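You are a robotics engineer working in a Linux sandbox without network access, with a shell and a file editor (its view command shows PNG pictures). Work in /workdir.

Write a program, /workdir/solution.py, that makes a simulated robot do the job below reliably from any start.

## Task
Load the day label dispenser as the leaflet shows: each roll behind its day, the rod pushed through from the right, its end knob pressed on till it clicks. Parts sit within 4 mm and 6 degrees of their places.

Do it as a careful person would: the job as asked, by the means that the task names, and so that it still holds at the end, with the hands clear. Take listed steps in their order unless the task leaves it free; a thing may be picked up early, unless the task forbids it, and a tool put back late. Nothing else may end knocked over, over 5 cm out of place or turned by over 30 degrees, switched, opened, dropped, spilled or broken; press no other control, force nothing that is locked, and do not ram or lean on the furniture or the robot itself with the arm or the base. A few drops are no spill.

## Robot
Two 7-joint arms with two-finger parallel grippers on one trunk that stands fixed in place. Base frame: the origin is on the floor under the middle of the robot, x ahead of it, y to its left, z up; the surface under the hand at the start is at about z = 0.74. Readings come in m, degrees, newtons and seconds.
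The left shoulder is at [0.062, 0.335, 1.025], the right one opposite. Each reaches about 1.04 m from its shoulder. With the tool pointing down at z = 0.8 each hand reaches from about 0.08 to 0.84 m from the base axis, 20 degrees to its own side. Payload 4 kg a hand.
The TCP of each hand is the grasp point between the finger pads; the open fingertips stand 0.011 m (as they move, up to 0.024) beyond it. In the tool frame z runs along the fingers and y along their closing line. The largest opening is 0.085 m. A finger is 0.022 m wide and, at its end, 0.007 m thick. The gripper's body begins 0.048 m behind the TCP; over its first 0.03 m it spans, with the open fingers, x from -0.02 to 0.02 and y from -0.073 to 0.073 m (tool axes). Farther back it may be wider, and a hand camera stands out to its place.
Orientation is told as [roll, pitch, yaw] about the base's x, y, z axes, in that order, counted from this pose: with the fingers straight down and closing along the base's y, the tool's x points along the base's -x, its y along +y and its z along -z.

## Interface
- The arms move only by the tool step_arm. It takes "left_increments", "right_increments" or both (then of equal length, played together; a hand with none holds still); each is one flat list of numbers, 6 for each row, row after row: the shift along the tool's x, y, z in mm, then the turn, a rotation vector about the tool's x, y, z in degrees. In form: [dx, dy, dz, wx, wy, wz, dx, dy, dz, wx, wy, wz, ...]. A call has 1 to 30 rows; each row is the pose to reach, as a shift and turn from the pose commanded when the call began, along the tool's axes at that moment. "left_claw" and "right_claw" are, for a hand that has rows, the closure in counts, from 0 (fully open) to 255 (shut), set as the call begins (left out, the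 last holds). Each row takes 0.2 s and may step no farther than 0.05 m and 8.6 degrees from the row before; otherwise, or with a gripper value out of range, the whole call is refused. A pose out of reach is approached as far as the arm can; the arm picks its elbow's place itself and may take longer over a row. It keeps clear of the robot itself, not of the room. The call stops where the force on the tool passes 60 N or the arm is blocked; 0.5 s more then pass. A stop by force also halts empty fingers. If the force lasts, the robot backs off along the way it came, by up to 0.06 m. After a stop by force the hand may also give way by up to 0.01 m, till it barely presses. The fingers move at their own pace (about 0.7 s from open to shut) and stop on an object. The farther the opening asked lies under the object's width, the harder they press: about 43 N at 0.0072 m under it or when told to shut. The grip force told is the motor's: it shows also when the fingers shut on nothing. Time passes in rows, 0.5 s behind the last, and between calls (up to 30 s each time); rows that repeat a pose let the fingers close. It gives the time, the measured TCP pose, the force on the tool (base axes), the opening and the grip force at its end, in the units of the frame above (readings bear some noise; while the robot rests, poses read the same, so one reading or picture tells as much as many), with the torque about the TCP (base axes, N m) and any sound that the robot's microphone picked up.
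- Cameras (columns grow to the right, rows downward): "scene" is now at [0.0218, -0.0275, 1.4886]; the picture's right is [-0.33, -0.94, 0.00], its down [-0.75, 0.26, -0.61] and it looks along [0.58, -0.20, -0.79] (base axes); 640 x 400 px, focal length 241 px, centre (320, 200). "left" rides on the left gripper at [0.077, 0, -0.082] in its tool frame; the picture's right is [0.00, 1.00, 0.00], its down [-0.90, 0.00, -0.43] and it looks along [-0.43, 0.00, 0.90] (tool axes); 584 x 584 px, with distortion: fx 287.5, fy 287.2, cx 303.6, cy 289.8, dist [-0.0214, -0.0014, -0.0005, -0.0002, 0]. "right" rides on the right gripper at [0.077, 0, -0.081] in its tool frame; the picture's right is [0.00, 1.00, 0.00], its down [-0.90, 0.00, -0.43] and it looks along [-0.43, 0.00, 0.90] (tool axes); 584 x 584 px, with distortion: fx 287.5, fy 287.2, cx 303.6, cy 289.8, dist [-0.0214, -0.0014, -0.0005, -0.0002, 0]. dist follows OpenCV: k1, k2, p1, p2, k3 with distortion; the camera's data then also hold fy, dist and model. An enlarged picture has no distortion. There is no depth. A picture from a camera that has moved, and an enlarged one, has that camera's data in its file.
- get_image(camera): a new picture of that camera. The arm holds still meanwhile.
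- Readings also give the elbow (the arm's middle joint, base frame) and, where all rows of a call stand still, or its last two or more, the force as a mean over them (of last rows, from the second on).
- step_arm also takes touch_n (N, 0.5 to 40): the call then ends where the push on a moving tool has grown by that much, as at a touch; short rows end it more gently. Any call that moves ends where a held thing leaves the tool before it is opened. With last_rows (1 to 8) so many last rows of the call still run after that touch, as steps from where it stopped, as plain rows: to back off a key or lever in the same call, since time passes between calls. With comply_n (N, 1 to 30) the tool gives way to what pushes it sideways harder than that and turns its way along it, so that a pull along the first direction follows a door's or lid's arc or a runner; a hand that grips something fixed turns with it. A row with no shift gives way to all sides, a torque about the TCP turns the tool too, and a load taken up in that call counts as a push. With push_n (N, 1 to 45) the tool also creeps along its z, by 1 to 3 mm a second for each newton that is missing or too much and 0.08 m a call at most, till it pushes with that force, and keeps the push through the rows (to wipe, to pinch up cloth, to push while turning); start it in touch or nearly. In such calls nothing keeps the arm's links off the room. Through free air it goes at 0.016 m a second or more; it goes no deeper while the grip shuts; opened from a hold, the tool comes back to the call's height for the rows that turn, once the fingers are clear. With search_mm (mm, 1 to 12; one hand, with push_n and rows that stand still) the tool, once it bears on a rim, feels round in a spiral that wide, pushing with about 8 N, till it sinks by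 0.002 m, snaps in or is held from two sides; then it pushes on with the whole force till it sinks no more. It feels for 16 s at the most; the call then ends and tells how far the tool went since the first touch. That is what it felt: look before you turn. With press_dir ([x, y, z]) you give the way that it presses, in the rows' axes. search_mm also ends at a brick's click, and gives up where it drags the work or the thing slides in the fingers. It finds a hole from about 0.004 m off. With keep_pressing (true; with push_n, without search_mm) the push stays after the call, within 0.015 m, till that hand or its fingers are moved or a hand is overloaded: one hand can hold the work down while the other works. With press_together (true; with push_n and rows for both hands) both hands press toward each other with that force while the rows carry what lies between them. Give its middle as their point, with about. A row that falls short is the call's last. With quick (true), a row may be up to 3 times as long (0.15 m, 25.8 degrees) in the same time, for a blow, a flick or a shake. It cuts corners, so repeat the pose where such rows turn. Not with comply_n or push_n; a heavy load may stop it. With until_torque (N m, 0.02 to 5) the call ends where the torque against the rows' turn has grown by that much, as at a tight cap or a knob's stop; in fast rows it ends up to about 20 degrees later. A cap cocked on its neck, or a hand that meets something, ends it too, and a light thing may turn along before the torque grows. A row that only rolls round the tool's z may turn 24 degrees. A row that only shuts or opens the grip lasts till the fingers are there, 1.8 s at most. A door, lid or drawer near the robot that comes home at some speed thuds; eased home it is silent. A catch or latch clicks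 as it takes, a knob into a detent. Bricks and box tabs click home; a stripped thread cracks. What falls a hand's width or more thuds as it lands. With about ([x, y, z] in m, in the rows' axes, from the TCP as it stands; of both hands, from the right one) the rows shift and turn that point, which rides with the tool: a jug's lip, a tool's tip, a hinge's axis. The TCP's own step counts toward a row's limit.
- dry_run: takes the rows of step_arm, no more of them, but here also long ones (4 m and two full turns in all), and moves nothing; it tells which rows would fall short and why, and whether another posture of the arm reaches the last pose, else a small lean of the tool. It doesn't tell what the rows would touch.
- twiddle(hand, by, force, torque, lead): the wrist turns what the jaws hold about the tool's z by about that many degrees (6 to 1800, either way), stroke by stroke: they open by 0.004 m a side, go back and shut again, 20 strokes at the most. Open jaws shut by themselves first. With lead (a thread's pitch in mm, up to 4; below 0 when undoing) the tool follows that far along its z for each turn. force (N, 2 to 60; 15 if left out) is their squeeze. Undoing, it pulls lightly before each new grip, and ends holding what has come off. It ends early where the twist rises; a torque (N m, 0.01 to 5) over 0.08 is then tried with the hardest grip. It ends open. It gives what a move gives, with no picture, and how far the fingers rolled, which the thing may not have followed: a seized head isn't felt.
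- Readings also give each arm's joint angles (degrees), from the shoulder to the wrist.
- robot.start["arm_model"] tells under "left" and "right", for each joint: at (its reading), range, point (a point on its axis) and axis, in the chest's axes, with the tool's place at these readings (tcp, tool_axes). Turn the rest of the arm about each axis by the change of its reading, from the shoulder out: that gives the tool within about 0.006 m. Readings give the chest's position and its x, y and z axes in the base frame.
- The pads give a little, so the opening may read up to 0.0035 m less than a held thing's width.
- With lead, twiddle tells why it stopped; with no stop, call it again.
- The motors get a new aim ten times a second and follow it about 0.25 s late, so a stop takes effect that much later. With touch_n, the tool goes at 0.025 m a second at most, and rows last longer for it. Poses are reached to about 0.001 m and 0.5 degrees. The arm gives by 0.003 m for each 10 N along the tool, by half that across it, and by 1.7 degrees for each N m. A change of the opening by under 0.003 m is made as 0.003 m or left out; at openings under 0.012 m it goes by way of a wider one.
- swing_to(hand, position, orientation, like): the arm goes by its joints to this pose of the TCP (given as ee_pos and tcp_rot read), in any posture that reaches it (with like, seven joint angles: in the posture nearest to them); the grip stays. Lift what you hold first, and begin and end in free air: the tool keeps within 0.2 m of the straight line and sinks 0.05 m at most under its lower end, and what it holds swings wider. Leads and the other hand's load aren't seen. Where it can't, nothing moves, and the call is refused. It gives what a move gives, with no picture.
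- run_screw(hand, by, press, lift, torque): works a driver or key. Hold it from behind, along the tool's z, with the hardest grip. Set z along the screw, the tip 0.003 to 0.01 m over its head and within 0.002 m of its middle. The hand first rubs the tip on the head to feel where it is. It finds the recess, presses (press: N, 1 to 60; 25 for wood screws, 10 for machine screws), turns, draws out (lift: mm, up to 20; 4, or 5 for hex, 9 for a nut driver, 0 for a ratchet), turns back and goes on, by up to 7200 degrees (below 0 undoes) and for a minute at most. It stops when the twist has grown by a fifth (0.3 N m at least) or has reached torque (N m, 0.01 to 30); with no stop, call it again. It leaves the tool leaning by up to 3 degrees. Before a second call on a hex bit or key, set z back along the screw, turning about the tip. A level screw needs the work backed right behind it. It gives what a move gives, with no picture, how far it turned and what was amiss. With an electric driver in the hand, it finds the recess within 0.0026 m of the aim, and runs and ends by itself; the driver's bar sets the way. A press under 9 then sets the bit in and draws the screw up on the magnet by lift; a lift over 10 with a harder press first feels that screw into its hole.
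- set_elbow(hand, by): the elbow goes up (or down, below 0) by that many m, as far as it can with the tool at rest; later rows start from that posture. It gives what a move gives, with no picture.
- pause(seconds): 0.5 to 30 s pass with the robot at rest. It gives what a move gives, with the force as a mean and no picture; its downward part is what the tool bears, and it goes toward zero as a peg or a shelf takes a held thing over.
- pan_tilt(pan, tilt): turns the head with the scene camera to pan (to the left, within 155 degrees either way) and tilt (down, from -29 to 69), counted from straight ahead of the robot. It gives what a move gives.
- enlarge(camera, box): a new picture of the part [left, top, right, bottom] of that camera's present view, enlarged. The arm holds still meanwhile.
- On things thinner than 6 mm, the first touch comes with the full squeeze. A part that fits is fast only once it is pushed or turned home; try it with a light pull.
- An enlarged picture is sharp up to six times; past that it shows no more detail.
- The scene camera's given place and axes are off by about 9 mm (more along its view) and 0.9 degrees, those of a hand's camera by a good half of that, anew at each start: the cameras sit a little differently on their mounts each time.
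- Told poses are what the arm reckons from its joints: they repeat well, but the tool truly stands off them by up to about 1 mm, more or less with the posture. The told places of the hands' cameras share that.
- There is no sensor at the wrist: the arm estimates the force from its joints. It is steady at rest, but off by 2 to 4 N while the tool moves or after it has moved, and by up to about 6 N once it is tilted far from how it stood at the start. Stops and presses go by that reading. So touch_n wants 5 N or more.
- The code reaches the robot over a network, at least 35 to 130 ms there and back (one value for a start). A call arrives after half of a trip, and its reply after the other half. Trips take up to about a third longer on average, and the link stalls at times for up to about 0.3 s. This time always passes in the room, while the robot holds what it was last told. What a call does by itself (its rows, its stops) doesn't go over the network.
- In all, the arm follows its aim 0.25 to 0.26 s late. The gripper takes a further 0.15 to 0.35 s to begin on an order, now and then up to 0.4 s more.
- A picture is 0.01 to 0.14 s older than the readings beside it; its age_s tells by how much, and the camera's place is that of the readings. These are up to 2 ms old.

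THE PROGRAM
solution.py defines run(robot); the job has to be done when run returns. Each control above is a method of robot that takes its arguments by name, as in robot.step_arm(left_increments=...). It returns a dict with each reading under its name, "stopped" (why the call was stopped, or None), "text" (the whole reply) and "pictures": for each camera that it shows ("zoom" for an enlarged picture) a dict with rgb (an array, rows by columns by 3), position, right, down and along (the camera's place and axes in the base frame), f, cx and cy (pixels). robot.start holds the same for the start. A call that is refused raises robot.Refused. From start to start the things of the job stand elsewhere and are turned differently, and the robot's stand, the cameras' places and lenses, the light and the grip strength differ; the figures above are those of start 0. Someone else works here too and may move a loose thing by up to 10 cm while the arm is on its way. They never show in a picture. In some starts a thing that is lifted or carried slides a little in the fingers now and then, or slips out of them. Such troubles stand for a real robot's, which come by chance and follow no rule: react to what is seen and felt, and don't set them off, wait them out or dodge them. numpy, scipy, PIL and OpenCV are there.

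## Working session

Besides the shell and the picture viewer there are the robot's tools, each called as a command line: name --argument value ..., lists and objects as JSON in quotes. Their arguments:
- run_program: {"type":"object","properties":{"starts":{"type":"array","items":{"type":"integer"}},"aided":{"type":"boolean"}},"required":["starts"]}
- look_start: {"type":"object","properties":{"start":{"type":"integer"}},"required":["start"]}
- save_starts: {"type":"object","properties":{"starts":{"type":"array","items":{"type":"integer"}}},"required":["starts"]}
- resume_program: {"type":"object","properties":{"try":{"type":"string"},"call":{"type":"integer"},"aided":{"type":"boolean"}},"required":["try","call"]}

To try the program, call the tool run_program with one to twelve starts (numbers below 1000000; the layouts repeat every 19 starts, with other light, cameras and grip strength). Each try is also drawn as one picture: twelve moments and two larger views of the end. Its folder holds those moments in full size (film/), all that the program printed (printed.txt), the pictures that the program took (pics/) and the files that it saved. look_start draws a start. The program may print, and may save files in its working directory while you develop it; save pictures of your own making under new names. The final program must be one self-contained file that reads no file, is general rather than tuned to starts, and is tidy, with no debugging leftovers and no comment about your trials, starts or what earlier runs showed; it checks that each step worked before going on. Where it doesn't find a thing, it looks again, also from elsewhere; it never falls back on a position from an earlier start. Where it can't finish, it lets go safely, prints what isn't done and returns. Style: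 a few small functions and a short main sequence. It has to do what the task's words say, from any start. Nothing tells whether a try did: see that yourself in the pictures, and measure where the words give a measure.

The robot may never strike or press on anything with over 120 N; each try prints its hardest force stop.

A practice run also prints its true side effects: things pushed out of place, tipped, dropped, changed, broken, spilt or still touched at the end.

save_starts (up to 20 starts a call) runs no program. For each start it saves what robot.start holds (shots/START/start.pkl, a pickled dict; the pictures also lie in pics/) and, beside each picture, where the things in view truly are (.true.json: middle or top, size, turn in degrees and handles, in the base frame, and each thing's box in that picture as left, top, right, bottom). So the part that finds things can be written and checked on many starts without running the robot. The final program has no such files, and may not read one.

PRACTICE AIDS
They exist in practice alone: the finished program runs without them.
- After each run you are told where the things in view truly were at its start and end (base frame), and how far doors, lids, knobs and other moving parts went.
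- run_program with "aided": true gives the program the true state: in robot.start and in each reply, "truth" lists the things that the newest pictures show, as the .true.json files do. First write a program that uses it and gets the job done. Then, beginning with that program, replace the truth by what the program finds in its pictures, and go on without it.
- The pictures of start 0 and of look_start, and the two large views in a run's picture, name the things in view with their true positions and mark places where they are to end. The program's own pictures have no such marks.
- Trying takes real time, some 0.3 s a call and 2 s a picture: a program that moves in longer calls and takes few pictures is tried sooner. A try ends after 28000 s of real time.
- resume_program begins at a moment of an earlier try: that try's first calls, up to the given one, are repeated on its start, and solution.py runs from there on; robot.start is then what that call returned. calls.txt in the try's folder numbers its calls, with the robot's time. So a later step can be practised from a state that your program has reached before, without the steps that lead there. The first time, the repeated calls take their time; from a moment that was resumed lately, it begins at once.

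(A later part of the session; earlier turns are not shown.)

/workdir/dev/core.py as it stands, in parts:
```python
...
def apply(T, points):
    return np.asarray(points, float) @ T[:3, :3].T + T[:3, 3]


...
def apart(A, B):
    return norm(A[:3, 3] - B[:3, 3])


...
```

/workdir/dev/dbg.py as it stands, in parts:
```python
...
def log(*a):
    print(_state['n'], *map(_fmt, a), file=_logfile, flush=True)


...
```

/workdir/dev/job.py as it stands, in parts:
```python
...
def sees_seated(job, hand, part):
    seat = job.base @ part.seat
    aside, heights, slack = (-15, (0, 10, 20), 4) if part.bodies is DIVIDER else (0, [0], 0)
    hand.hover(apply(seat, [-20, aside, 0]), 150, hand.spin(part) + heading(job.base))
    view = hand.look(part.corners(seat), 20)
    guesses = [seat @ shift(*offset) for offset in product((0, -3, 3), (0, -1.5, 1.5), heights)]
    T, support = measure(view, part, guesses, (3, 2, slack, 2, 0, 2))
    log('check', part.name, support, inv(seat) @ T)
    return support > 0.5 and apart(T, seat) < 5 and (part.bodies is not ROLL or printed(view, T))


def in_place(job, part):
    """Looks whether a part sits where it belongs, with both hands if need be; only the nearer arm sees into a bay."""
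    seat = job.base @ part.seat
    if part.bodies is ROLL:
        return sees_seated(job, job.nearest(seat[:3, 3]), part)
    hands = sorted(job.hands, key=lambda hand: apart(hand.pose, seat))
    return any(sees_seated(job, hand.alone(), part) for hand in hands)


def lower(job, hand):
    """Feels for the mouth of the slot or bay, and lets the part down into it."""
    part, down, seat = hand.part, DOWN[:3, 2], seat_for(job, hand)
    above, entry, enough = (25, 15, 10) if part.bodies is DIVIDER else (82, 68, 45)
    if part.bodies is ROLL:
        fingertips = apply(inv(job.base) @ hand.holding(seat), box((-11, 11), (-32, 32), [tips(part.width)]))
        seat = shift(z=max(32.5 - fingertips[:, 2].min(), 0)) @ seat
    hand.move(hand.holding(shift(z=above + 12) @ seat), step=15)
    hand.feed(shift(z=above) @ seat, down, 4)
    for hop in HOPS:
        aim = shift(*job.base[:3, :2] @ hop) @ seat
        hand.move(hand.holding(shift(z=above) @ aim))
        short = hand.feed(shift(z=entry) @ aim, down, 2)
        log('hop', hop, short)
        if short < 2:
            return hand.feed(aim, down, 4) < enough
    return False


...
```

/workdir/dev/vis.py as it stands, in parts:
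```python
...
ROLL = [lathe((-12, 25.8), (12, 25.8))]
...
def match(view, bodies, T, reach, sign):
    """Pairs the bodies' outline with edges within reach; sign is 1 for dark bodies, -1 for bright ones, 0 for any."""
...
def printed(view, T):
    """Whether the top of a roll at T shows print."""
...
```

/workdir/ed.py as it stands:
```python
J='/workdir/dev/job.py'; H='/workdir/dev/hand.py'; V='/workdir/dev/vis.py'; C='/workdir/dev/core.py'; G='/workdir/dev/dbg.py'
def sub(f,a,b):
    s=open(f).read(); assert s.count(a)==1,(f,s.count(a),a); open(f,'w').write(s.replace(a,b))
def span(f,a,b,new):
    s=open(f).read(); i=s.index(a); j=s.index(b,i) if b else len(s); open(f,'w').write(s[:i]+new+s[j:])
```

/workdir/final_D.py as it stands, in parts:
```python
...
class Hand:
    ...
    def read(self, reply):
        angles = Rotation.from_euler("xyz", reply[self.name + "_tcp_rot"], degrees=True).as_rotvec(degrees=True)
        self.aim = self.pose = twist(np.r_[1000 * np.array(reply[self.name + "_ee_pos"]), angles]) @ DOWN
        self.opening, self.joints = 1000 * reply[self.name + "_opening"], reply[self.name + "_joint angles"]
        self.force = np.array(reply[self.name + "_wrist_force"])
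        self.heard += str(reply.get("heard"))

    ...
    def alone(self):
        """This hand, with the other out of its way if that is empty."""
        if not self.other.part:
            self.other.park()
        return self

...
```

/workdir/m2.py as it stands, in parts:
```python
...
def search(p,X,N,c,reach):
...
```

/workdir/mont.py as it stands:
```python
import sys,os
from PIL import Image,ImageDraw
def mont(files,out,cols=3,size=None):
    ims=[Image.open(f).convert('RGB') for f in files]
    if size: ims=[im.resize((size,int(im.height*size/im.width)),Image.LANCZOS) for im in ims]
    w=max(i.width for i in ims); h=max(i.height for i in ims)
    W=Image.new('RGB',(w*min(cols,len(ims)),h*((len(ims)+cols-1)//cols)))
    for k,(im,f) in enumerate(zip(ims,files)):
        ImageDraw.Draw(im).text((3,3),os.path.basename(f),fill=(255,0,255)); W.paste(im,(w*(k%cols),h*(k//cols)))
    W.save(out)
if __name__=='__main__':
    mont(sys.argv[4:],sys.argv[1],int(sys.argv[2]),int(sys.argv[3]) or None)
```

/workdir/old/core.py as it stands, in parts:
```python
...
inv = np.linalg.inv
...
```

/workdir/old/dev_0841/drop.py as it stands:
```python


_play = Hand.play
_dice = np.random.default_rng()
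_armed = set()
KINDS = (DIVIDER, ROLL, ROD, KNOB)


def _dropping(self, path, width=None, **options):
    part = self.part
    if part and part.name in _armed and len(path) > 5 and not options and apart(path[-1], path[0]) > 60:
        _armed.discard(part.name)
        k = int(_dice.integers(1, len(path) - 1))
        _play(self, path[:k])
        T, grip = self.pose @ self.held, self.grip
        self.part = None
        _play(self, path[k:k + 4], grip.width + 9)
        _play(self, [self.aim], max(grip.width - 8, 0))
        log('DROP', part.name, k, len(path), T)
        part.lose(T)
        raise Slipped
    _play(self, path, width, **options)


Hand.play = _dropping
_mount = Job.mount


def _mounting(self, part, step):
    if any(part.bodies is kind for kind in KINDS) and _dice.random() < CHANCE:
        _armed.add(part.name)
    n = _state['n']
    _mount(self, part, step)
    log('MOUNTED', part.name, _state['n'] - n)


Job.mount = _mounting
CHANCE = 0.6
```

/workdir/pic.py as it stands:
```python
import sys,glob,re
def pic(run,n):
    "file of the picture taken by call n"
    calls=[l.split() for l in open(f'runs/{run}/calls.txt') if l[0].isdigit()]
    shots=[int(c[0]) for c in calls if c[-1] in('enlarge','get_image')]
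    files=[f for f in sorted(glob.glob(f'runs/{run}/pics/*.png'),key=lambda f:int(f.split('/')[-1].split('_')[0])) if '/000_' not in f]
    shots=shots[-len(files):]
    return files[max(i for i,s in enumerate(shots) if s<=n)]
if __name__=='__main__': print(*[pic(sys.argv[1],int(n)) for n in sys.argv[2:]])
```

```bash
cd /workdir; python mont.py /tmp/a.png 2 520 $(python pic.py 073_start4025 361 341) $(python pic.py 073_start4024 181 185); awk '$1>=168 && $1<=300' runs/073_start4024/log.txt | grep -v SOUND | cut -c1-120 | head -70
```

```text
168 check divider 5 0.99 [0.30 0.30 -0.34 -0.05 -0.00 0.17]
168 MOUNTED divider 5 23
168 choose divider 6 False [right 3 6.2] [641.1 -297.0 814.2 0.00 0.00 29.7]
170 sight right 1.00 [639.9 128.8 740.3 0.00 0.00 -7.4]
172 hover divider 6 right 3 6.2 0.81 [640.7 -296.3 813.8 0.00 0.00 29.7] [0.03 0.79 -0.42 0.00 0.00 -0.04]
174 reach divider 6 [-0.45 0.16 0.06 -0.10 0.10 0.01]
175 grip 2.8
179 DROP divider 6 13 13 [629.6 52.3 866.5 0.09 -0.11 -7.5]
181 check divider 6 0.31 [4.4 -0.09 20.3 -0.19 0.00 2.1]
184 check divider 6 0.35 [1.18 0.29 -0.99 -2.4 -0.00 -2.6]
187 divider 0.00 [531.0 -106.5 813.7 -5.9 -1.6 29.6]
187 divider 0.00 [552.0 -119.5 813.8 5.9 1.6 29.7]
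187 divider 0.00 [564.9 -154.0 814.0 0.00 0.00 29.6]
187 divider 0.00 [591.1 -222.2 813.8 -5.9 -1.6 29.7]
187 divider 0.00 [593.9 -229.2 813.6 -5.9 -1.6 29.7]
187 divider 0.00 [612.3 -260.3 813.7 -5.9 -1.6 29.8]
187 divider 0.33 [655.5 -318.4 813.5 5.9 1.6 29.7]
188 spot divider 6 0.45 [606.3 251.7 750.9 -128.3 -50.5 43.3]
189 spot divider 6 0.00 [535.2 36.8 810.5 18.9 38.9 -10.0]
190 spot divider 6 0.00 [688.8 197.3 774.2 72.3 -94.6 110.3]
191 spot divider 6 0.46 [705.9 -196.5 802.5 -57.0 1.42 95.1]
192 spot divider 6 0.21 [752.4 -202.5 827.8 -20.6 0.07 -93.7]
196 askew 0.57 [-28.8 -0.11 -2.5 -1.8 -53.3 0.81]
199 divider 0.00 [544.0 -120.1 813.5 5.9 1.6 29.7]
199 divider 0.00 [564.8 -148.3 813.6 5.9 1.6 29.7]
199 divider 0.00 [575.8 -151.4 813.7 5.9 1.6 29.7]
199 divider 0.00 [583.3 -189.1 814.0 0.00 0.00 29.3]
199 divider 0.00 [595.2 -225.4 813.6 -5.9 -1.6 29.5]
199 divider 0.00 [631.8 -268.4 813.6 5.9 1.6 29.4]
199 divider 0.36 [651.5 -307.2 813.7 -5.9 -1.6 29.6]
200 spot divider 6 0.57 [609.9 81.4 789.2 30.7 -78.1 -107.6]
201 spot divider 6 0.61 [792.4 164.4 831.8 -69.7 17.6 20.9]
203 spot divider 6 0.00 [630.8 226.0 782.6 91.2 120.4 -90.4]
208 study divider 6 0.51 [812.6 170.3 803.7 -70.4 84.8 47.9]
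212 divider 0.52 [714.6 -90.8 813.7 -4.7 4.6 -84.4]
212 divider 0.36 [707.0 -104.0 814.0 0.00 0.00 -88.7]
212 divider 0.06 [617.4 -107.1 813.2 5.0 -4.4 -91.3]
212 divider 0.00 [600.4 -129.9 813.6 -4.7 4.6 -84.3]
212 divider 0.00 [582.8 -119.6 813.9 -4.6 4.7 -82.5]
212 divider 0.17 [528.9 -131.0 813.9 -4.8 4.6 -86.6]
212 divider 0.11 [507.9 -133.9 813.3 -4.3 4.9 -76.3]
213 spot divider 6 0.65 [828.7 295.5 862.7 94.9 80.1 66.8]
214 spot divider 6 0.49 [708.0 -34.2 777.7 -73.6 16.8 66.5]
219 study divider 6 0.55 [823.5 302.7 808.4 -107.9 -102.8 24.4]
222 divider 0.48 [726.4 -79.3 814.0 0.00 0.00 -83.9]
222 divider 0.40 [706.6 -87.7 814.0 0.00 0.00 -83.8]
222 divider 0.00 [627.6 -86.9 814.0 0.00 0.00 -78.0]
222 divider 0.00 [587.3 -103.9 814.0 0.00 0.00 -80.9]
222 divider 0.00 [592.5 -117.1 813.6 -5.0 4.1 -77.1]
222 divider 0.23 [508.3 -142.5 814.1 0.00 0.00 -72.8]
222 divider 0.14 [504.2 -134.9 814.0 0.00 0.00 -69.6]
224 spot divider 6 0.29 [690.2 75.0 748.2 68.6 124.9 65.3]
227 spot divider 6 0.30 [720.2 -3.1 764.6 -145.4 -71.5 -53.2]
232 divider 0.00 [536.7 -121.3 813.7 5.9 1.6 29.5]
232 divider 0.00 [547.5 -145.9 814.0 0.00 0.00 29.5]
232 divider 0.00 [585.0 -192.3 813.8 5.9 1.47 31.9]
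232 divider 0.00 [607.4 -229.2 813.6 5.8 1.6 29.3]
232 divider 0.00 [624.9 -261.0 814.0 0.00 0.00 29.3]
232 divider 0.00 [639.1 -286.0 813.7 -5.9 -1.6 29.5]
232 divider 0.00 [649.5 -288.7 813.5 -5.9 -1.6 29.3]
233 spot divider 6 0.54 [651.4 50.8 810.8 -42.1 13.1 -170.7]
234 spot divider 6 0.00 [606.6 82.1 758.6 -53.3 -113.5 -77.9]
235 spot divider 6 0.00 [667.9 276.3 738.4 -157.0 -30.0 -40.6]
236 spot divider 6 0.00 [519.3 215.0 753.4 -71.2 -145.8 61.5]
237 spot divider 6 0.47 [746.3 -103.9 741.7 110.1 95.2 1.7]
239 askew 0.57 [-30.8 0.13 -6.4 -2.3 -58.1 -1.23]
243 divider 0.11 [599.7 -38.5 813.8 -5.5 3.0 -57.5]
243 divider 0.00 [563.5 -89.4 814.0 0.00 0.00 -60.7]
243 divider 0.12 [490.7 -126.6 813.3 5.7 -2.8 -61.8]
243 divider 0.16 [494.2 -133.0 813.5 5.7 -2.7 -63.5]
```

View /tmp/a.png

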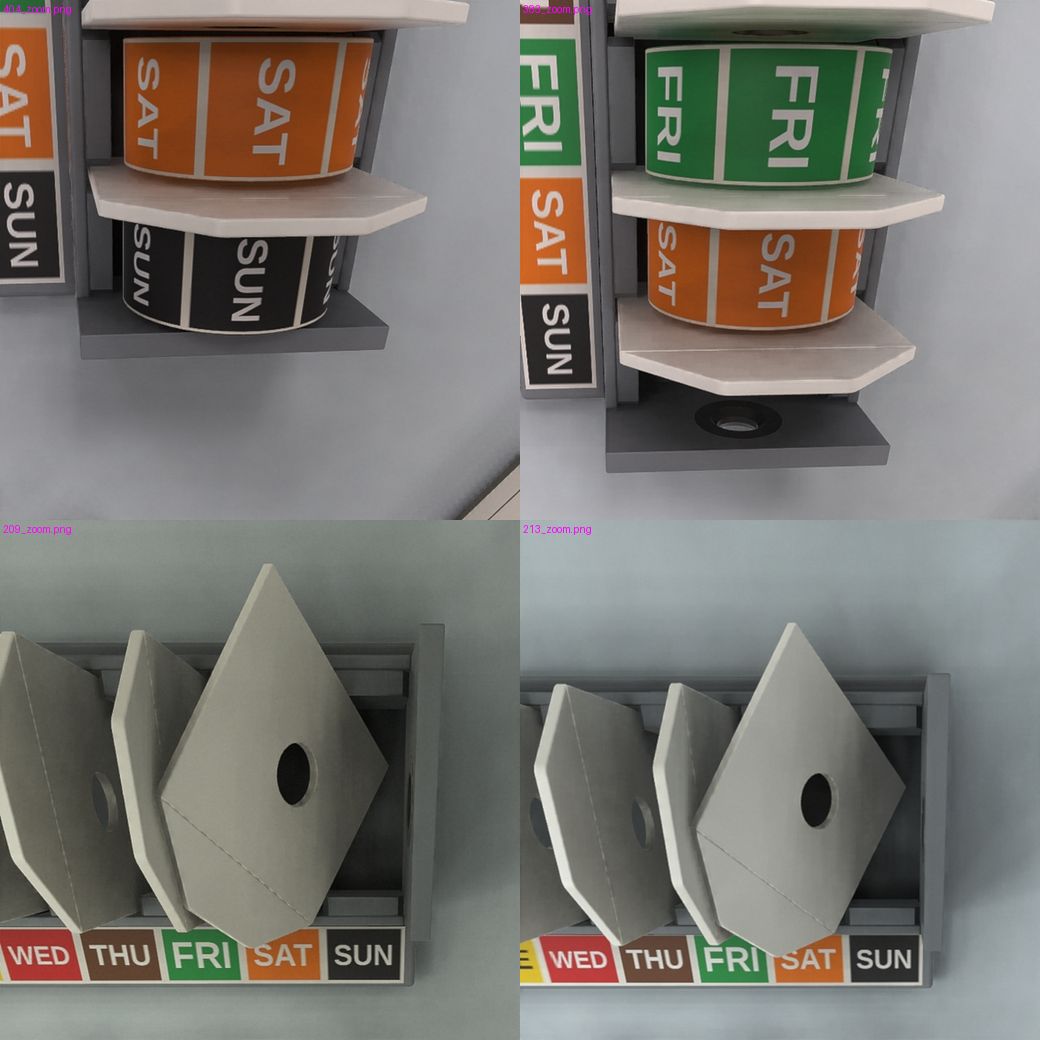

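```bash
cd /workdir; python - <<'E'
from ed import *
sub(J,"return support > 0.5 and apart(T, seat) < 5 and (part.bodies is not ROLL or printed(view, T))",
"return support > 0.45 and printed(view, T) if part.bodies is ROLL else support > 0.55 and apart(T, seat) < 5")
span(J,'def in_place(job, part):','def lower(job, hand):','''def in_place(job, part):
    """Looks whether a part sits where it belongs: into a bay with the arm in line with it, else with either arm."""
    seat = job.base @ part.seat
    if part.bodies is ROLL:
        hands = [min(job.hands, key=lambda hand: abs(apply(inv(seat), hand.shoulder)[1]))]
    else:
        hands = sorted(job.hands, key=lambda hand: apart(hand.pose, seat))
    return any(sees_seated(job, hand.alone(), part) for hand in hands)


''')
E
awk '$1>=150 && $1<=480' runs/073_start4012/log.txt | grep -vE "SOUND| divider [01]\.[0-9]+ \[" | cut -c1-125 | head -130
```

```text
150 reach divider 4 [-0.78 0.55 0.58 0.10 -0.30 0.24]
151 grip 2.9
155 DROP divider 4 10 13 [603.5 -28.0 908.1 0.10 -0.01 -8.8]
157 check divider 4 0.00 [-3.2 4.8 18.2 -2.1 -0.00 0.41]
160 check divider 4 0.49 [-4.0 -2.0 -2.1 3.9 0.00 0.76]
165 spot divider 4 0.84 [606.7 -56.5 768.4 91.2 -5.8 -8.3]
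166 spot divider 4 0.68 [814.2 67.2 884.4 -62.9 45.0 -43.2]
167 spot divider 4 0.00 [583.5 142.7 757.6 -114.7 -33.5 76.2]
171 study divider 4 0.87 [606.5 -56.7 770.5 89.8 -8.7 -5.4]
171 choose divider 4 True [right 65 202.2] [606.5 -56.7 770.5 89.8 -8.7 -5.4]
174 reach divider 4 [-0.27 -0.36 1.12 -0.03 -0.22 -0.05]
175 grip 57.2
179 drag [0.27 0.36 -2.3 0.20 0.00 0.20] [0.16 0.99 0.00]
180 dragged [11.1 -41.0 5.2 1.20 0.51 0.69]
183 sight right 0.86 [622.3 15.2 738.9 0.00 0.00 -8.6]
187 spot divider 4 0.77 [627.0 -27.1 759.9 45.4 109.3 -108.3]
188 spot divider 4 0.00 [446.8 -102.7 843.1 27.0 -51.4 -4.6]
192 study divider 4 0.85 [625.1 -26.9 762.9 28.6 115.4 -120.3]
192 choose divider 4 True [left 76 216.8] [625.1 -26.9 762.9 28.6 115.4 -120.3]
196 reach divider 4 [0.12 -0.17 -14.0 -0.27 -0.10 -0.05]
197 unwind left [79.9 58.7 49.1 118.0 1.00 -20.8 -57.7] [-61.5 1.8 -3.3 -3.9 51.3 5.3]
201 drag [-1.33 0.77 -7.2 0.10 0.10 0.20] [0.15 0.99 0.00]
202 dragged [4.0 -34.6 -6.9 0.59 0.61 1.20]
205 sight left 0.74 [625.7 9.2 740.6 0.00 0.00 -6.7]
207 seek D 1.00 [632.7 70.5 741.0 -0.14 -0.71 -6.8]
209 sight left 1.00 [632.7 70.5 740.7 0.00 0.00 -6.7]
214 spot divider 4 0.74 [632.6 1.6 756.1 46.5 111.3 -107.0]
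215 spot divider 4 0.80 [811.4 65.0 891.6 -54.3 17.5 -80.5]
216 spot divider 4 0.61 [806.5 239.8 755.4 87.1 -82.8 -9.4]
217 spot divider 4 0.00 [587.3 166.3 804.6 -78.6 -53.6 103.6]
222 study divider 4 0.50 [787.3 52.1 919.4 18.1 21.4 -66.5]
224 askew 0.48 [-7.0 -0.08 14.9 0.45 2.1 -0.01]
228 spot divider 4 0.77 [629.3 8.3 745.8 40.5 115.6 -113.1]
229 spot divider 4 0.28 [603.8 129.7 888.0 42.7 -19.5 -172.2]
233 study divider 4 0.92 [630.7 0.85 762.5 29.6 116.1 -119.3]
233 choose divider 4 True None [630.7 0.85 762.5 29.6 116.1 -119.3]
236 drag [0.13 0.40 -7.1 0.00 -0.10 0.10] [0.12 0.99 0.00]
237 dragged [4.5 -36.0 -7.7 0.49 0.70 0.90]
240 sight left 0.90 [635.4 68.7 740.9 0.00 0.00 -3.9]
244 spot divider 4 0.84 [639.6 32.3 763.5 85.6 -30.6 22.0]
245 spot divider 4 0.74 [812.1 76.2 905.8 -39.1 26.7 -63.9]
247 spot divider 4 0.71 [497.5 -353.8 800.1 -23.0 5.7 -8.8]
248 spot divider 4 0.42 [792.6 139.4 835.7 114.0 -112.8 -12.5]
252 study divider 4 0.92 [639.0 32.7 765.2 84.4 -20.4 15.0]
252 choose divider 4 True None [639.0 32.7 765.2 84.4 -20.4 15.0]
254 drag [0.23 0.08 -6.3 -0.20 0.10 0.20] [0.07 1.00 0.00]
255 dragged [2.8 -35.6 -7.7 0.50 0.50 0.70]
258 sight left 0.77 [639.1 66.8 740.6 0.00 0.00 -1.47]
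260 seek D 1.00 [640.5 129.0 741.3 -0.06 -0.65 -1.47]
262 sight left 1.00 [640.4 128.8 740.8 0.00 0.00 -1.45]
266 spot divider 4 0.76 [644.3 63.9 777.4 84.3 -34.8 25.5]
267 spot divider 4 0.57 [814.4 106.6 773.3 -121.8 -59.0 -25.3]
268 spot divider 4 0.00 [654.9 244.1 758.2 40.4 68.8 38.3]
269 spot divider 4 0.63 [500.9 -344.0 809.2 9.1 35.1 167.3]
270 spot divider 4 0.49 [703.7 235.2 769.2 -140.3 -5.8 -106.9]
271 spot divider 4 0.42 [803.8 130.5 818.9 -15.1 -124.0 78.7]
275 study divider 4 0.92 [644.2 66.1 763.9 88.7 -17.7 15.4]
275 choose divider 4 True None [644.2 66.1 763.9 88.7 -17.7 15.4]
277 drag [0.71 1.34 -5.1 0.10 0.30 -0.00] [0.03 1.00 0.00]
278 dragged [1.21 -40.1 -7.3 0.80 0.30 0.30]
281 sight left 0.88 [642.5 134.5 740.6 0.00 0.00 -0.12]
285 spot divider 4 0.82 [647.4 102.8 765.3 86.2 -24.3 20.9]
286 spot divider 4 0.53 [811.5 103.1 799.4 -54.2 -18.9 13.0]
288 spot divider 4 0.48 [791.7 142.6 827.8 -115.9 -114.6 41.4]
292 study divider 4 0.85 [646.9 102.2 763.9 88.7 -16.5 16.3]
292 choose divider 4 True [left 76 143.9] [646.9 102.2 763.9 88.7 -16.5 16.3]
293 unwind left [21.5 47.0 1.20 77.0 3.9 47.7 -23.2] [2.9 0.56 -8.4 0.80 0.20 -0.25]
297 choose divider 4 True [left 76 147.1] [646.9 102.2 763.9 88.7 -16.5 16.3]
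300 reach divider 4 [1.39 2.3 -54.2 2.8 1.39 -0.73]
303 drag [-0.22 1.35 -4.8 0.20 -0.20 0.10] [0.00 1.00 0.00]
304 dragged [-0.12 -39.6 -5.6 1.00 0.10 0.20]
307 sight left 0.76 [643.3 140.2 740.6 0.00 0.00 0.45]
309 seek D 1.00 [643.2 202.4 740.6 -0.38 0.00 0.42]
311 sight left 1.00 [642.8 202.4 741.0 0.00 0.00 0.44]
315 spot divider 4 0.79 [647.0 139.1 769.4 84.2 -27.9 22.6]
316 spot divider 4 0.63 [838.7 86.3 820.0 58.1 101.1 52.5]
318 spot divider 4 0.00 [659.4 340.1 754.3 -29.7 -120.8 -76.4]
319 spot divider 4 0.44 [843.5 129.3 862.2 -38.8 74.3 -131.5]
323 study divider 4 0.85 [647.6 139.3 763.7 89.0 -16.0 16.5]
323 choose divider 4 True [left 76 138.7] [647.6 139.3 763.7 89.0 -16.0 16.5]
324 unwind left [16.2 49.8 0.00 70.3 1.6 57.3 -17.7] [0.57 0.81 -6.7 0.56 0.16 -0.35]
328 choose divider 4 True [left 76 144.2] [647.6 139.3 763.7 89.0 -16.0 16.5]
329 unwind left [13.6 61.2 -1.6 46.2 -0.20 81.6 -15.0] [0.49 -1.6 -7.3 0.71 0.16 -0.24]
333 GAVEUP divider 4 189 the divider 4 can't be picked up
333 choose divider 5 False [right 3 34.8] [492.4 -398.9 813.9 0.00 0.00 -5.8]
334 unwind left [-18.7 9.6 1.9 110.7 -1.30 60.2 21.1] [-0.20 -2.1 8.5 -0.90 -0.20 -0.10]
338 sight right 1.00 [642.2 201.1 738.7 0.00 0.00 0.41]
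340 hover divider 5 right 3 34.8 0.97 [492.2 -398.8 812.5 0.00 0.00 -5.9] [-0.22 0.06 -1.38 0.00 0.00 -0.15]
342 reach divider 5 [-0.10 -0.61 0.95 0.04 -0.10 -0.14]
343 grip 2.9
344 TRUE divider 5 off [0.83 0.73 -13.4] at [493.0 -398.0 791.0] -96.0 0 2.9
346 strip 1.00 [0.13 -0.37 0.04 0.00 0.00 -0.00]
347 doubt 0.36 [5.2 -0.61 -0.00 0.90 -0.00 0.00]
349 held divider 5 0.84 2.9 [0.53 -0.04 -13.4 -0.07 0.21 -0.00]
350 held divider 5 0.42 2.9 [3.7 -0.38 0.00 1.00 0.00 -0.00]
352 strip 1.00 [-0.10 -0.06 0.08 0.00 0.00 0.01]
354 sight right 1.00 [642.4 201.2 738.5 0.00 0.00 0.43]
356 doubt 0.47 [4.7 -2.4 0.00 -0.07 0.00 0.00]
358 held divider 5 0.79 2.9 [0.58 0.11 -0.97 0.04 0.13 -0.05]
359 held divider 5 0.46 2.9 [4.2 -2.5 0.00 -0.19 0.00 0.00]
363 hop [0 0] 9.6
365 hop [0 -1.30] 9.1
367 hop [0 1.30] 9.6
369 hop [-1.30 0] 8.5
371 hop [1.30 0] 9.6
373 hop [-1.30 -1.30] 8.7
375 hop [-1.30 1.30] 8.7
378 hop [1.30 -1.30] 8.1
381 hop [1.30 1.30] 7.8
384 hop [0 -2.6] 7.9
387 hop [2.6 0] 7.6
390 hop [0 2.6] 8.0
393 hop [-2.6 0] 7.6
395 strip 1.00 [-0.02 -0.12 -0.05 0.00 0.00 -0.00]
397 sight right 1.00 [642.4 201.1 738.6 0.00 0.00 0.46]
399 doubt 0.26 [4.8 0.72 -0.00 0.68 0.00 -0.00]
401 held divider 5 0.83 2.9 [-0.06 0.06 0.04 -0.06 -0.12 -0.02]
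402 held divider 5 0.28 2.9 [4.8 0.63 0.00 0.77 0.00 -0.00]
407 hop [0 0] 7.6
410 hop [0 -1.30] 7.5
413 hop [0 1.30] 7.4
415 hop [-1.30 0] 8.0
418 hop [1.30 0] 7.9
421 hop [-1.30 -1.30] 7.8
424 hop [-1.30 1.30] 7.7
427 hop [1.30 -1.30] 7.7
429 hop [1.30 1.30] 8.0
432 hop [0 -2.6] 7.8
435 hop [2.6 0] 7.6
437 hop [0 2.6] 9.1
```

```bash
cd /workdir; awk '$1>=135 && $1<=420' runs/073_start4020/log.txt | grep -vE "SOUND| divider [01]\.[0-9]+ \[|spot divider . 0\.[0-5]" | cut -c1-125 | head -90
```

```text
138 DROP divider 4 9 14 [571.5 56.2 909.1 -0.87 -1.20 -15.1]
140 check divider 4 0.00 [-6.0 1.10 21.4 -0.35 -0.00 -1.04]
143 check divider 4 0.00 [-4.3 2.3 17.1 -0.34 0.00 -2.0]
148 spot divider 4 0.74 [586.7 141.9 823.3 -118.1 24.7 15.7]
156 study divider 4 0.61 [594.6 140.1 826.9 -116.0 22.7 -2.0]
159 askew 0.46 [-5.6 -0.00 13.3 -0.54 0.06 -1.41]
159 unwind right [-6.8 25.0 -38.8 115.0 -77.5 12.1 -70.8] [-72.0 -95.0 99.9 48.5 -30.1 112.7]
169 spot divider 4 0.64 [623.2 136.3 852.5 -82.0 74.1 -137.8]
174 study divider 4 0.00 [621.0 137.9 856.1 -72.0 78.5 -136.4]
178 spot divider 4 0.76 [587.3 151.2 759.6 -85.6 44.2 11.1]
182 study divider 4 0.90 [586.4 153.2 765.0 -87.2 31.9 7.0]
182 choose divider 4 True None [586.4 153.2 765.0 -87.2 31.9 7.0]
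184 drag [0.55 0.03 -6.4 0.00 0.00 0.30] [0.18 0.98 0.00]
185 dragged [7.6 -39.5 -6.0 0.80 0.60 0.60]
188 sight left 0.56 [603.0 183.0 738.5 0.00 0.00 -10.3]
190 seek D 0.47 [354.8 101.2 747.7 -0.42 0.79 178.0]
192 seek D 0.84 [606.0 196.0 741.8 -1.01 -0.06 -10.3]
194 sight left 0.82 [605.8 197.2 740.5 0.00 0.00 -10.3]
198 spot divider 4 0.66 [584.5 176.9 805.1 -56.3 -129.8 -65.6]
203 study divider 4 0.65 [590.7 172.7 824.0 -58.7 -115.2 -104.9]
206 askew 0.55 [-9.7 -0.14 13.7 -0.02 -0.77 -0.24]
206 unwind right [15.0 21.4 -13.0 114.0 -86.4 21.0 -68.0] [-41.0 -53.7 98.7 45.1 -29.4 114.4]
218 spot divider 4 0.67 [565.4 182.8 817.3 -4.7 -49.6 -97.8]
223 study divider 4 0.66 [557.2 169.4 799.0 28.2 -59.0 -95.1]
227 spot divider 4 0.72 [542.8 149.7 763.4 -61.2 -55.1 56.1]
231 study divider 4 0.67 [542.0 156.0 773.0 -59.7 -58.5 49.1]
239 askew 0.55 [-9.7 -0.05 13.5 0.62 -0.74 -0.05]
239 unwind right [10.0 22.2 -19.3 113.6 -84.7 18.9 -68.6] [136.9 -472.2 -18.8 52.0 -30.1 111.1]
245 spot divider 4 0.61 [547.3 143.0 759.7 -145.2 -51.2 89.2]
250 study divider 4 0.67 [545.6 160.8 766.1 -95.9 -50.4 50.0]
272 askew 0.54 [-11.9 0.35 15.1 -0.07 -2.2 0.34]
272 unwind right [15.0 21.6 -12.9 113.8 -85.6 21.1 -68.7] [-20.5 -309.8 102.5 51.7 -29.7 111.4]
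282 GAVEUP divider 4 155 the divider 4 is nowhere to be seen
282 choose divider 5 False [left 3 11.4] [487.4 -230.4 813.8 0.00 0.00 -26.3]
285 sight left 0.82 [605.6 197.5 740.4 0.00 0.00 -10.3]
287 hover divider 5 left 3 11.4 0.85 [487.1 -231.2 814.3 0.00 0.00 -26.0] [0.08 -0.81 0.56 0.00 0.00 0.33]
289 reach divider 5 [-0.38 -0.94 -0.00 0.01 0.10 -0.11]
290 grip 2.9
293 strip 0.84 [0.13 -0.07 0.00 0.00 0.00 0.04]
294 doubt 0.65 [0.10 -0.06 0.00 -0.02 0.00 -0.00]
296 held divider 5 0.80 2.9 [0.20 0.09 -0.71 -0.10 -0.02 -0.03]
297 held divider 5 0.60 2.9 [-0.30 -0.15 0.00 0.08 0.00 -0.00]
302 hop [0 0] 6.7
305 hop [0 -1.30] 6.5
308 hop [0 1.30] 6.3
311 hop [-1.30 0] 6.0
314 hop [1.30 0] 6.1
317 hop [-1.30 -1.30] 5.7
320 hop [-1.30 1.30] 6.0
323 hop [1.30 -1.30] 6.0
326 hop [1.30 1.30] 5.3
329 hop [0 -2.6] 5.3
332 hop [2.6 0] 5.1
335 hop [0 2.6] 5.5
338 hop [-2.6 0] 4.9
340 strip 0.91 [0.21 -0.06 -0.10 0.00 0.00 0.01]
342 sight left 0.97 [605.6 197.3 740.6 0.00 0.00 -10.3]
344 doubt 0.54 [2.6 -0.41 0.00 0.11 -0.00 -0.00]
346 held divider 5 0.86 2.9 [1.9 0.16 0.66 0.04 3.9 -0.12]
347 held divider 5 0.51 2.9 [4.8 -0.50 0.00 0.23 0.00 0.00]
352 hop [0 0] 7.8
355 hop [0 -1.30] 6.2
358 hop [0 1.30] 6.9
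361 hop [-1.30 0] 5.7
364 hop [1.30 0] 6.5
367 hop [-1.30 -1.30] 5.5
370 hop [-1.30 1.30] 5.6
373 hop [1.30 -1.30] 5.6
376 hop [1.30 1.30] 5.3
379 hop [0 -2.6] 5.1
382 hop [2.6 0] 5.1
385 hop [0 2.6] 5.3
388 hop [-2.6 0] 5.3
390 strip 0.98 [0.32 -0.16 -0.03 0.00 0.00 -0.02]
392 sight left 1.00 [605.7 197.0 740.6 0.00 0.00 -10.3]
394 doubt 0.54 [-2.8 -0.27 0.00 0.69 0.00 0.00]
396 held divider 5 0.86 2.9 [0.75 0.18 0.51 0.06 3.2 -0.02]
397 held divider 5 0.62 2.9 [-0.10 -0.44 0.00 0.76 -0.00 -0.00]
402 hop [0 0] 7.0
405 hop [0 -1.30] 7.0
408 hop [0 1.30] 6.1
411 hop [-1.30 0] 6.0
414 hop [1.30 0] 5.3
417 hop [-1.30 -1.30] 5.4
420 hop [-1.30 1.30] 5.4
```

```bash
cd /workdir; python mont.py /tmp/a.png 3 440 $(python pic.py 073_start4012 170 191 251 291) $(python pic.py 073_start4020 148 181 198 231 296)
```

```text
(no output)
```

View /tmp/a.png

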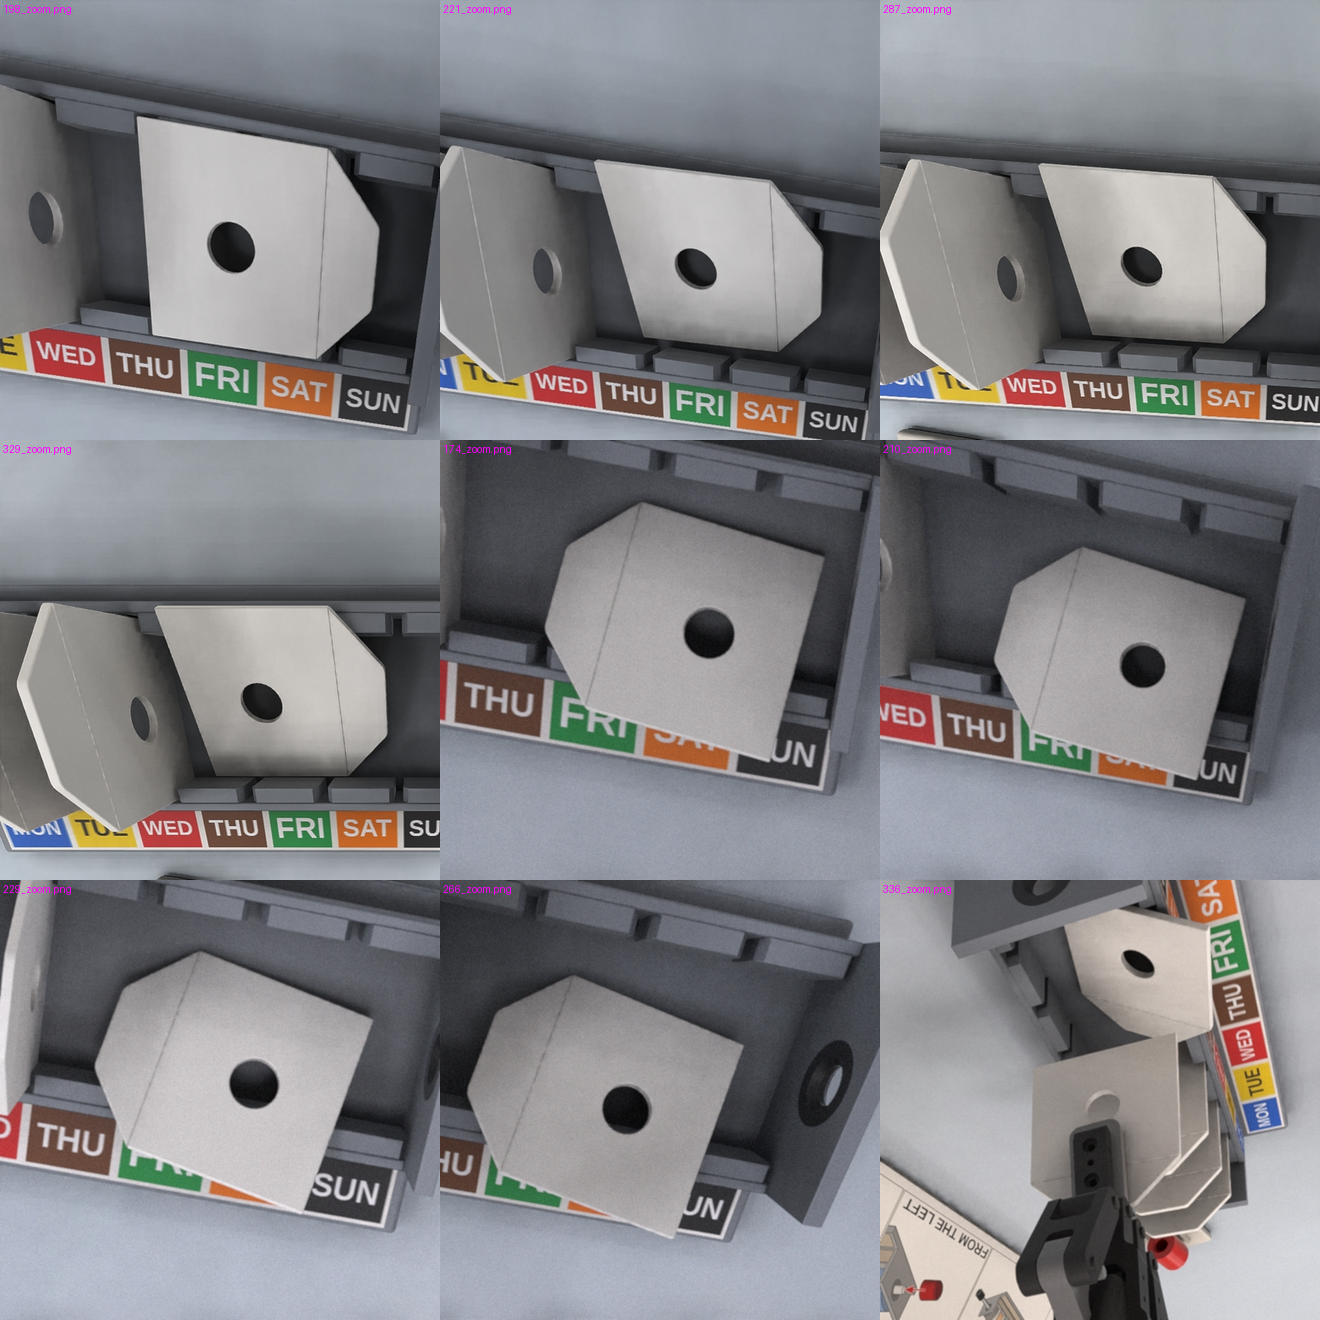

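```bash
cd /workdir; cat > dd.py <<'E'
import glob,re
for f in sorted(glob.glob('runs/0[4-7]*/log.txt')):
    L=open(f).read().splitlines()
    for i,l in enumerate(L):
        m=re.match(r'(\d+) DROP (divider \d) (\d+) (\d+)',l)
        if m:
            rest=L[i:]
            j=next((k for k,x in enumerate(rest) if re.search('(MOUNTED|GAVEUP) '+m[2],x)),None)
            drags=sum(' drag ' in x for x in rest[:j])
            later=any('MOUNTED '+m[2] in x for x in rest)
            print(f[5:-8],m[1],m[2],m[3],m[4],'|',rest[j].split()[1] if j else None, re.search(r'divider \d (\d+)',rest[j])[1] if j else '', 'drags',drags,'later ok' if later and 'GAVEUP' in rest[j] else '')
E
python dd.py; cat dev/drop.py | head -5; ls runs | sed -n '1,400p' | cut -c1-3 | uniq -c | tail -40 | tr '\n' ' '
```

```text
042_start210 78 divider 1 8 13 | MOUNTED 62 drags 0 
042_start210 140 divider 2 2 13 | MOUNTED 56 drags 0 
042_start210 217 divider 4 7 15 | MOUNTED 60 drags 0 
042_start211 81 divider 1 3 12 | MOUNTED 64 drags 0 
042_start211 165 divider 3 12 12 | MOUNTED 127 drags 0 
042_start212 109 divider 2 11 13 | MOUNTED 14 drags 0 
042_start213 177 divider 6 10 12 | MOUNTED 13 drags 0 
042_start214 118 divider 2 15 15 | GAVEUP 166 drags 7 later ok
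042_start215 141 divider 4 14 14 | MOUNTED 230 drags 0 
042_start216 200 divider 6 7 13 | MOUNTED 79 drags 1 
042_start217 190 divider 6 4 12 | MOUNTED 124 drags 3 
042_start218 100 divider 2 11 11 | MOUNTED 95 drags 0 
043_start200 99 divider 2 8 13 | MOUNTED 63 drags 0 
043_start200 183 divider 4 12 14 | MOUNTED 13 drags 0 
043_start203 180 divider 5 13 13 | MOUNTED 13 drags 0 
043_start206 77 divider 1 8 13 | GAVEUP 119 drags 0 
043_start208 128 divider 3 12 12 | MOUNTED 13 drags 0 
043_start208 181 divider 6 12 12 | MOUNTED 13 drags 0 
043_start211 101 divider 2 12 12 | GAVEUP 104 drags 0 
043_start211 206 divider 3 8 12 | MOUNTED 73 drags 0 
043_start211 298 divider 5 8 14 | MOUNTED 55 drags 0 
043_start214 126 divider 2 8 15 | MOUNTED 104 drags 1 
043_start214 250 divider 4 15 16 | MOUNTED 74 drags 0 
043_start217 186 divider 6 14 14 | MOUNTED 13 drags 0 
043_start218 183 divider 6 12 12 | GAVEUP 146 drags 0 
051_start201 100 divider 2 13 13 | MOUNTED 53 drags 0 
051_start201 174 divider 4 15 15 | MOUNTED 13 drags 0 
051_start202 138 divider 4 2 14 | MOUNTED 53 drags 0 
051_start202 211 divider 6 8 8 | MOUNTED 13 drags 0 
051_start204 73 divider 1 3 11 | MOUNTED 86 drags 1 
051_start204 160 divider 2 9 12 | MOUNTED 55 drags 0 
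051_start205 117 divider 3 1 13 | MOUNTED 83 drags 1 
051_start205 240 divider 6 7 13 | MOUNTED 57 drags 0 
051_start207 97 divider 1 4 14 | MOUNTED 55 drags 0 
051_start207 172 divider 3 1 14 | MOUNTED 53 drags 0 
051_start207 226 divider 4 15 15 | MOUNTED 14 drags 0 
051_start209 81 divider 1 6 13 | MOUNTED 68 drags 0 
051_start209 148 divider 2 14 14 | MOUNTED 13 drags 0 
051_start209 201 divider 5 14 14 | MOUNTED 13 drags 0 
051_start210 101 divider 2 13 13 | MOUNTED 13 drags 0 
051_start210 155 divider 5 11 15 | MOUNTED 463 drags 0 
051_start210 630 divider 6 14 26 | MOUNTED 79 drags 0 
051_start212 88 divider 1 12 12 | MOUNTED 13 drags 0 
051_start212 185 divider 6 4 14 | MOUNTED 53 drags 0 
070_start4011 164 divider 5 6 14 | MOUNTED 64 drags 0 
071_start4026 95 divider 1 14 14 | MOUNTED 14 drags 0 
073_start4009 140 divider 4 5 14 | MOUNTED 66 drags 0 
073_start4012 155 divider 4 10 13 | GAVEUP 189 drags 6 
073_start4017 109 divider 2 2 15 | MOUNTED 67 drags 0 
073_start4020 138 divider 4 9 14 | GAVEUP 155 drags 1 later ok
073_start4024 120 divider 3 13 13 | MOUNTED 14 drags 0 
073_start4024 179 divider 6 13 13 | GAVEUP 127 drags 0 


_play = Hand.play
_dice = np.random.default_rng()
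_armed = set()
     11 034       8 035       6 036      10 037       1 038       1 039       1 040       1 041       9 042       8 043       1 044       1 045       3 046       1 047       1 048       1 049       1 050       8 051       9 052      10 053      12 054       3 055       1 056       9 057      10 058       1 059       1 060       1 061       1 062      10 063       1 064       1 065       1 066       1 067       1 068      10 069       6 070       6 071       1 072       8 073 
```

```bash
cd /workdir; ls runs/073_start4012/*.pkl runs/073_start4020/*.pkl runs/073_start4024/*.pkl | tr '\n' ' '; sed -n '/^def way_out/,/^def plan_pass/p' dev/job.py; grep -n "def in_place" -A10 dev/job.py; grep -h -E " drag |dragged" -A0 runs/04[23]_*/log.txt runs/051_*/log.txt | grep -v '^--' | head -30
```

```text
runs/073_start4012/state079.pkl runs/073_start4012/state099.pkl runs/073_start4012/state1036.pkl runs/073_start4012/state1117.pkl runs/073_start4012/state124.pkl runs/073_start4012/state144.pkl runs/073_start4012/state333.pkl runs/073_start4020/state067.pkl runs/073_start4020/state087.pkl runs/073_start4020/state1049.pkl runs/073_start4020/state107.pkl runs/073_start4020/state1111.pkl runs/073_start4020/state1131.pkl runs/073_start4020/state1163.pkl runs/073_start4020/state1183.pkl runs/073_start4020/state1203.pkl runs/073_start4020/state1223.pkl runs/073_start4020/state1243.pkl runs/073_start4020/state127.pkl runs/073_start4020/state1336.pkl runs/073_start4020/state1769.pkl runs/073_start4020/state282.pkl runs/073_start4020/state667.pkl runs/073_start4024/state065.pkl runs/073_start4024/state088.pkl runs/073_start4024/state108.pkl runs/073_start4024/state122.pkl runs/073_start4024/state145.pkl runs/073_start4024/state168.pkl runs/073_start4024/state295.pkl def way_out(job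, part, normal):
    """The way to draw a divider that lies with that normal: down its slope and toward free room."""
    points, hulls = apply(part.pose, filled(DIVIDER)), job.obstacles(part)
    gain = 2 * normal + 0.2 * unit((job.base - part.pose)[:3, 3]) + job.dice.normal(0, 0.1, 3)
    inside = (np.abs(apply(inv(job.base), points.mean(0))[:2]) < (30, 107)).all()

    def merit(way):
        return gain @ way - sum(np.clip(overlap(points + far * way, hulls) / 6, 0, 1) for far in (8, 20, 40, 60))

    return max(((job.base @ turn(z=angle))[:3, 1] for angle in range(0, 360, 180 if inside else 10)), key=merit)


def dislodge(job, part):
    """Draws a divider that lies awkwardly into the open with the fingertips."""
    normal = part.pose[:3, 1] * np.sign(part.pose[2, 1])
    way = way_out(job, part, normal)
    spot = apply(part.pose, [0, 0, -26]) + 12 * np.cross(normal, np.cross(way, normal))
    hand = job.nearest(spot)
    poses = [shift(*spot) @ turn(y=-lean) @ turn(z=180) @ DOWN @ shift(z=-tips(0)) for lean in range(0, 60, 5)]
    H = next(filter(hand.reaches, poses), poses[-1])
    if hand.travel(shift(z=20) @ H, width=12):
        hand.move(shift(z=-10) @ H, step=3, touch_n=6)
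        log('drag', inv(H) @ hand.pose, way)
        hand.move(shift(*50 * way) @ hand.pose, step=3, push_n=7)
        log('dragged', inv(H) @ hand.pose)
        hand.move(shift(z=30) @ hand.pose)
        sight(job, hand, part)


def plan_pass(job, giver):
509:def in_place(job, part):
510-    """Looks whether a part sits where it belongs: into a bay with the arm in line with it, else with either arm."""
511-    seat = job.base @ part.seat
512-    if part.bodies is ROLL:
513-        hands = [min(job.hands, key=lambda hand: abs(apply(inv(seat), hand.shoulder)[1]))]
514-    else:
515-        hands = sorted(job.hands, key=lambda hand: apart(hand.pose, seat))
516-    return any(sees_seated(job, hand.alone(), part) for hand in hands)
517-
518-
519-def lower(job, hand):
178 drag [-0.47 0.56 -11.6 0.00 0.00 -0.10] [-0.07 -1.00 0.00]
179 dragged [-3.7 50.8 10.3 0.00 0.00 -0.10]
192 drag [0.45 0.41 -11.4 -0.10 0.10 -0.30] [-0.07 -1.00 0.00]
193 dragged [-3.5 50.2 11.7 -0.10 0.10 -0.30]
209 drag [0.46 0.88 -11.0 0.10 0.50 0.10] [-0.07 -1.00 0.00]
210 dragged [-3.0 50.1 11.3 0.00 0.00 0.10]
225 drag [-0.04 0.40 -11.6 0.00 0.00 -0.00] [-0.07 -1.00 0.00]
226 dragged [-3.1 50.7 11.1 0.00 0.00 0.00]
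239 drag [0.49 0.59 -11.2 0.30 -0.00 -0.10] [-0.07 -1.00 0.00]
240 dragged [-3.0 50.0 11.0 0.30 -0.00 -0.10]
254 drag [0.22 0.90 -11.5 0.10 -0.00 -0.00] [-0.07 -1.00 0.00]
255 dragged [-3.5 50.7 10.5 0.10 -0.00 -0.00]
269 drag [-0.27 0.14 -11.8 0.20 0.00 0.10] [-0.07 -1.00 0.00]
270 dragged [-2.9 49.4 9.0 0.20 0.00 0.10]
219 drag [-0.02 1.25 -3.3 0.20 -0.10 -0.20] [-1.00 0.01 0.00]
220 dragged [-42.4 0.75 -3.6 0.30 0.30 0.60]
208 drag [0.24 -0.40 -2.7 -0.20 0.10 0.00] [-0.46 0.89 0.00]
209 dragged [-20.3 -43.3 -2.6 -0.30 0.50 0.10]
228 drag [0.49 0.15 -2.5 -0.20 0.30 -0.10] [-0.30 0.95 0.00]
229 dragged [-12.9 -46.7 -2.3 -0.20 0.50 -0.10]
249 drag [0.39 0.11 -2.2 -0.10 0.10 0.20] [0.22 0.98 0.00]
250 dragged [11.7 -47.8 -2.1 -0.10 0.30 0.30]
151 drag [0.03 0.06 -7.1 -0.10 0.00 -0.00] [0.07 1.00 0.00]
152 dragged [3.8 -48.8 -6.9 0.10 0.10 -0.00]
94 drag [0.65 0.56 -1.9 -0.00 -0.20 -0.20] [-0.05 -1.00 0.00]
95 dragged [0.05 49.2 -1.9 0.00 0.00 -0.20]
135 drag [0.14 -0.46 -2.4 -0.30 0.20 0.00] [0.46 0.89 0.00]
136 dragged [22.9 -44.9 4.2 -0.20 0.10 0.20]
```

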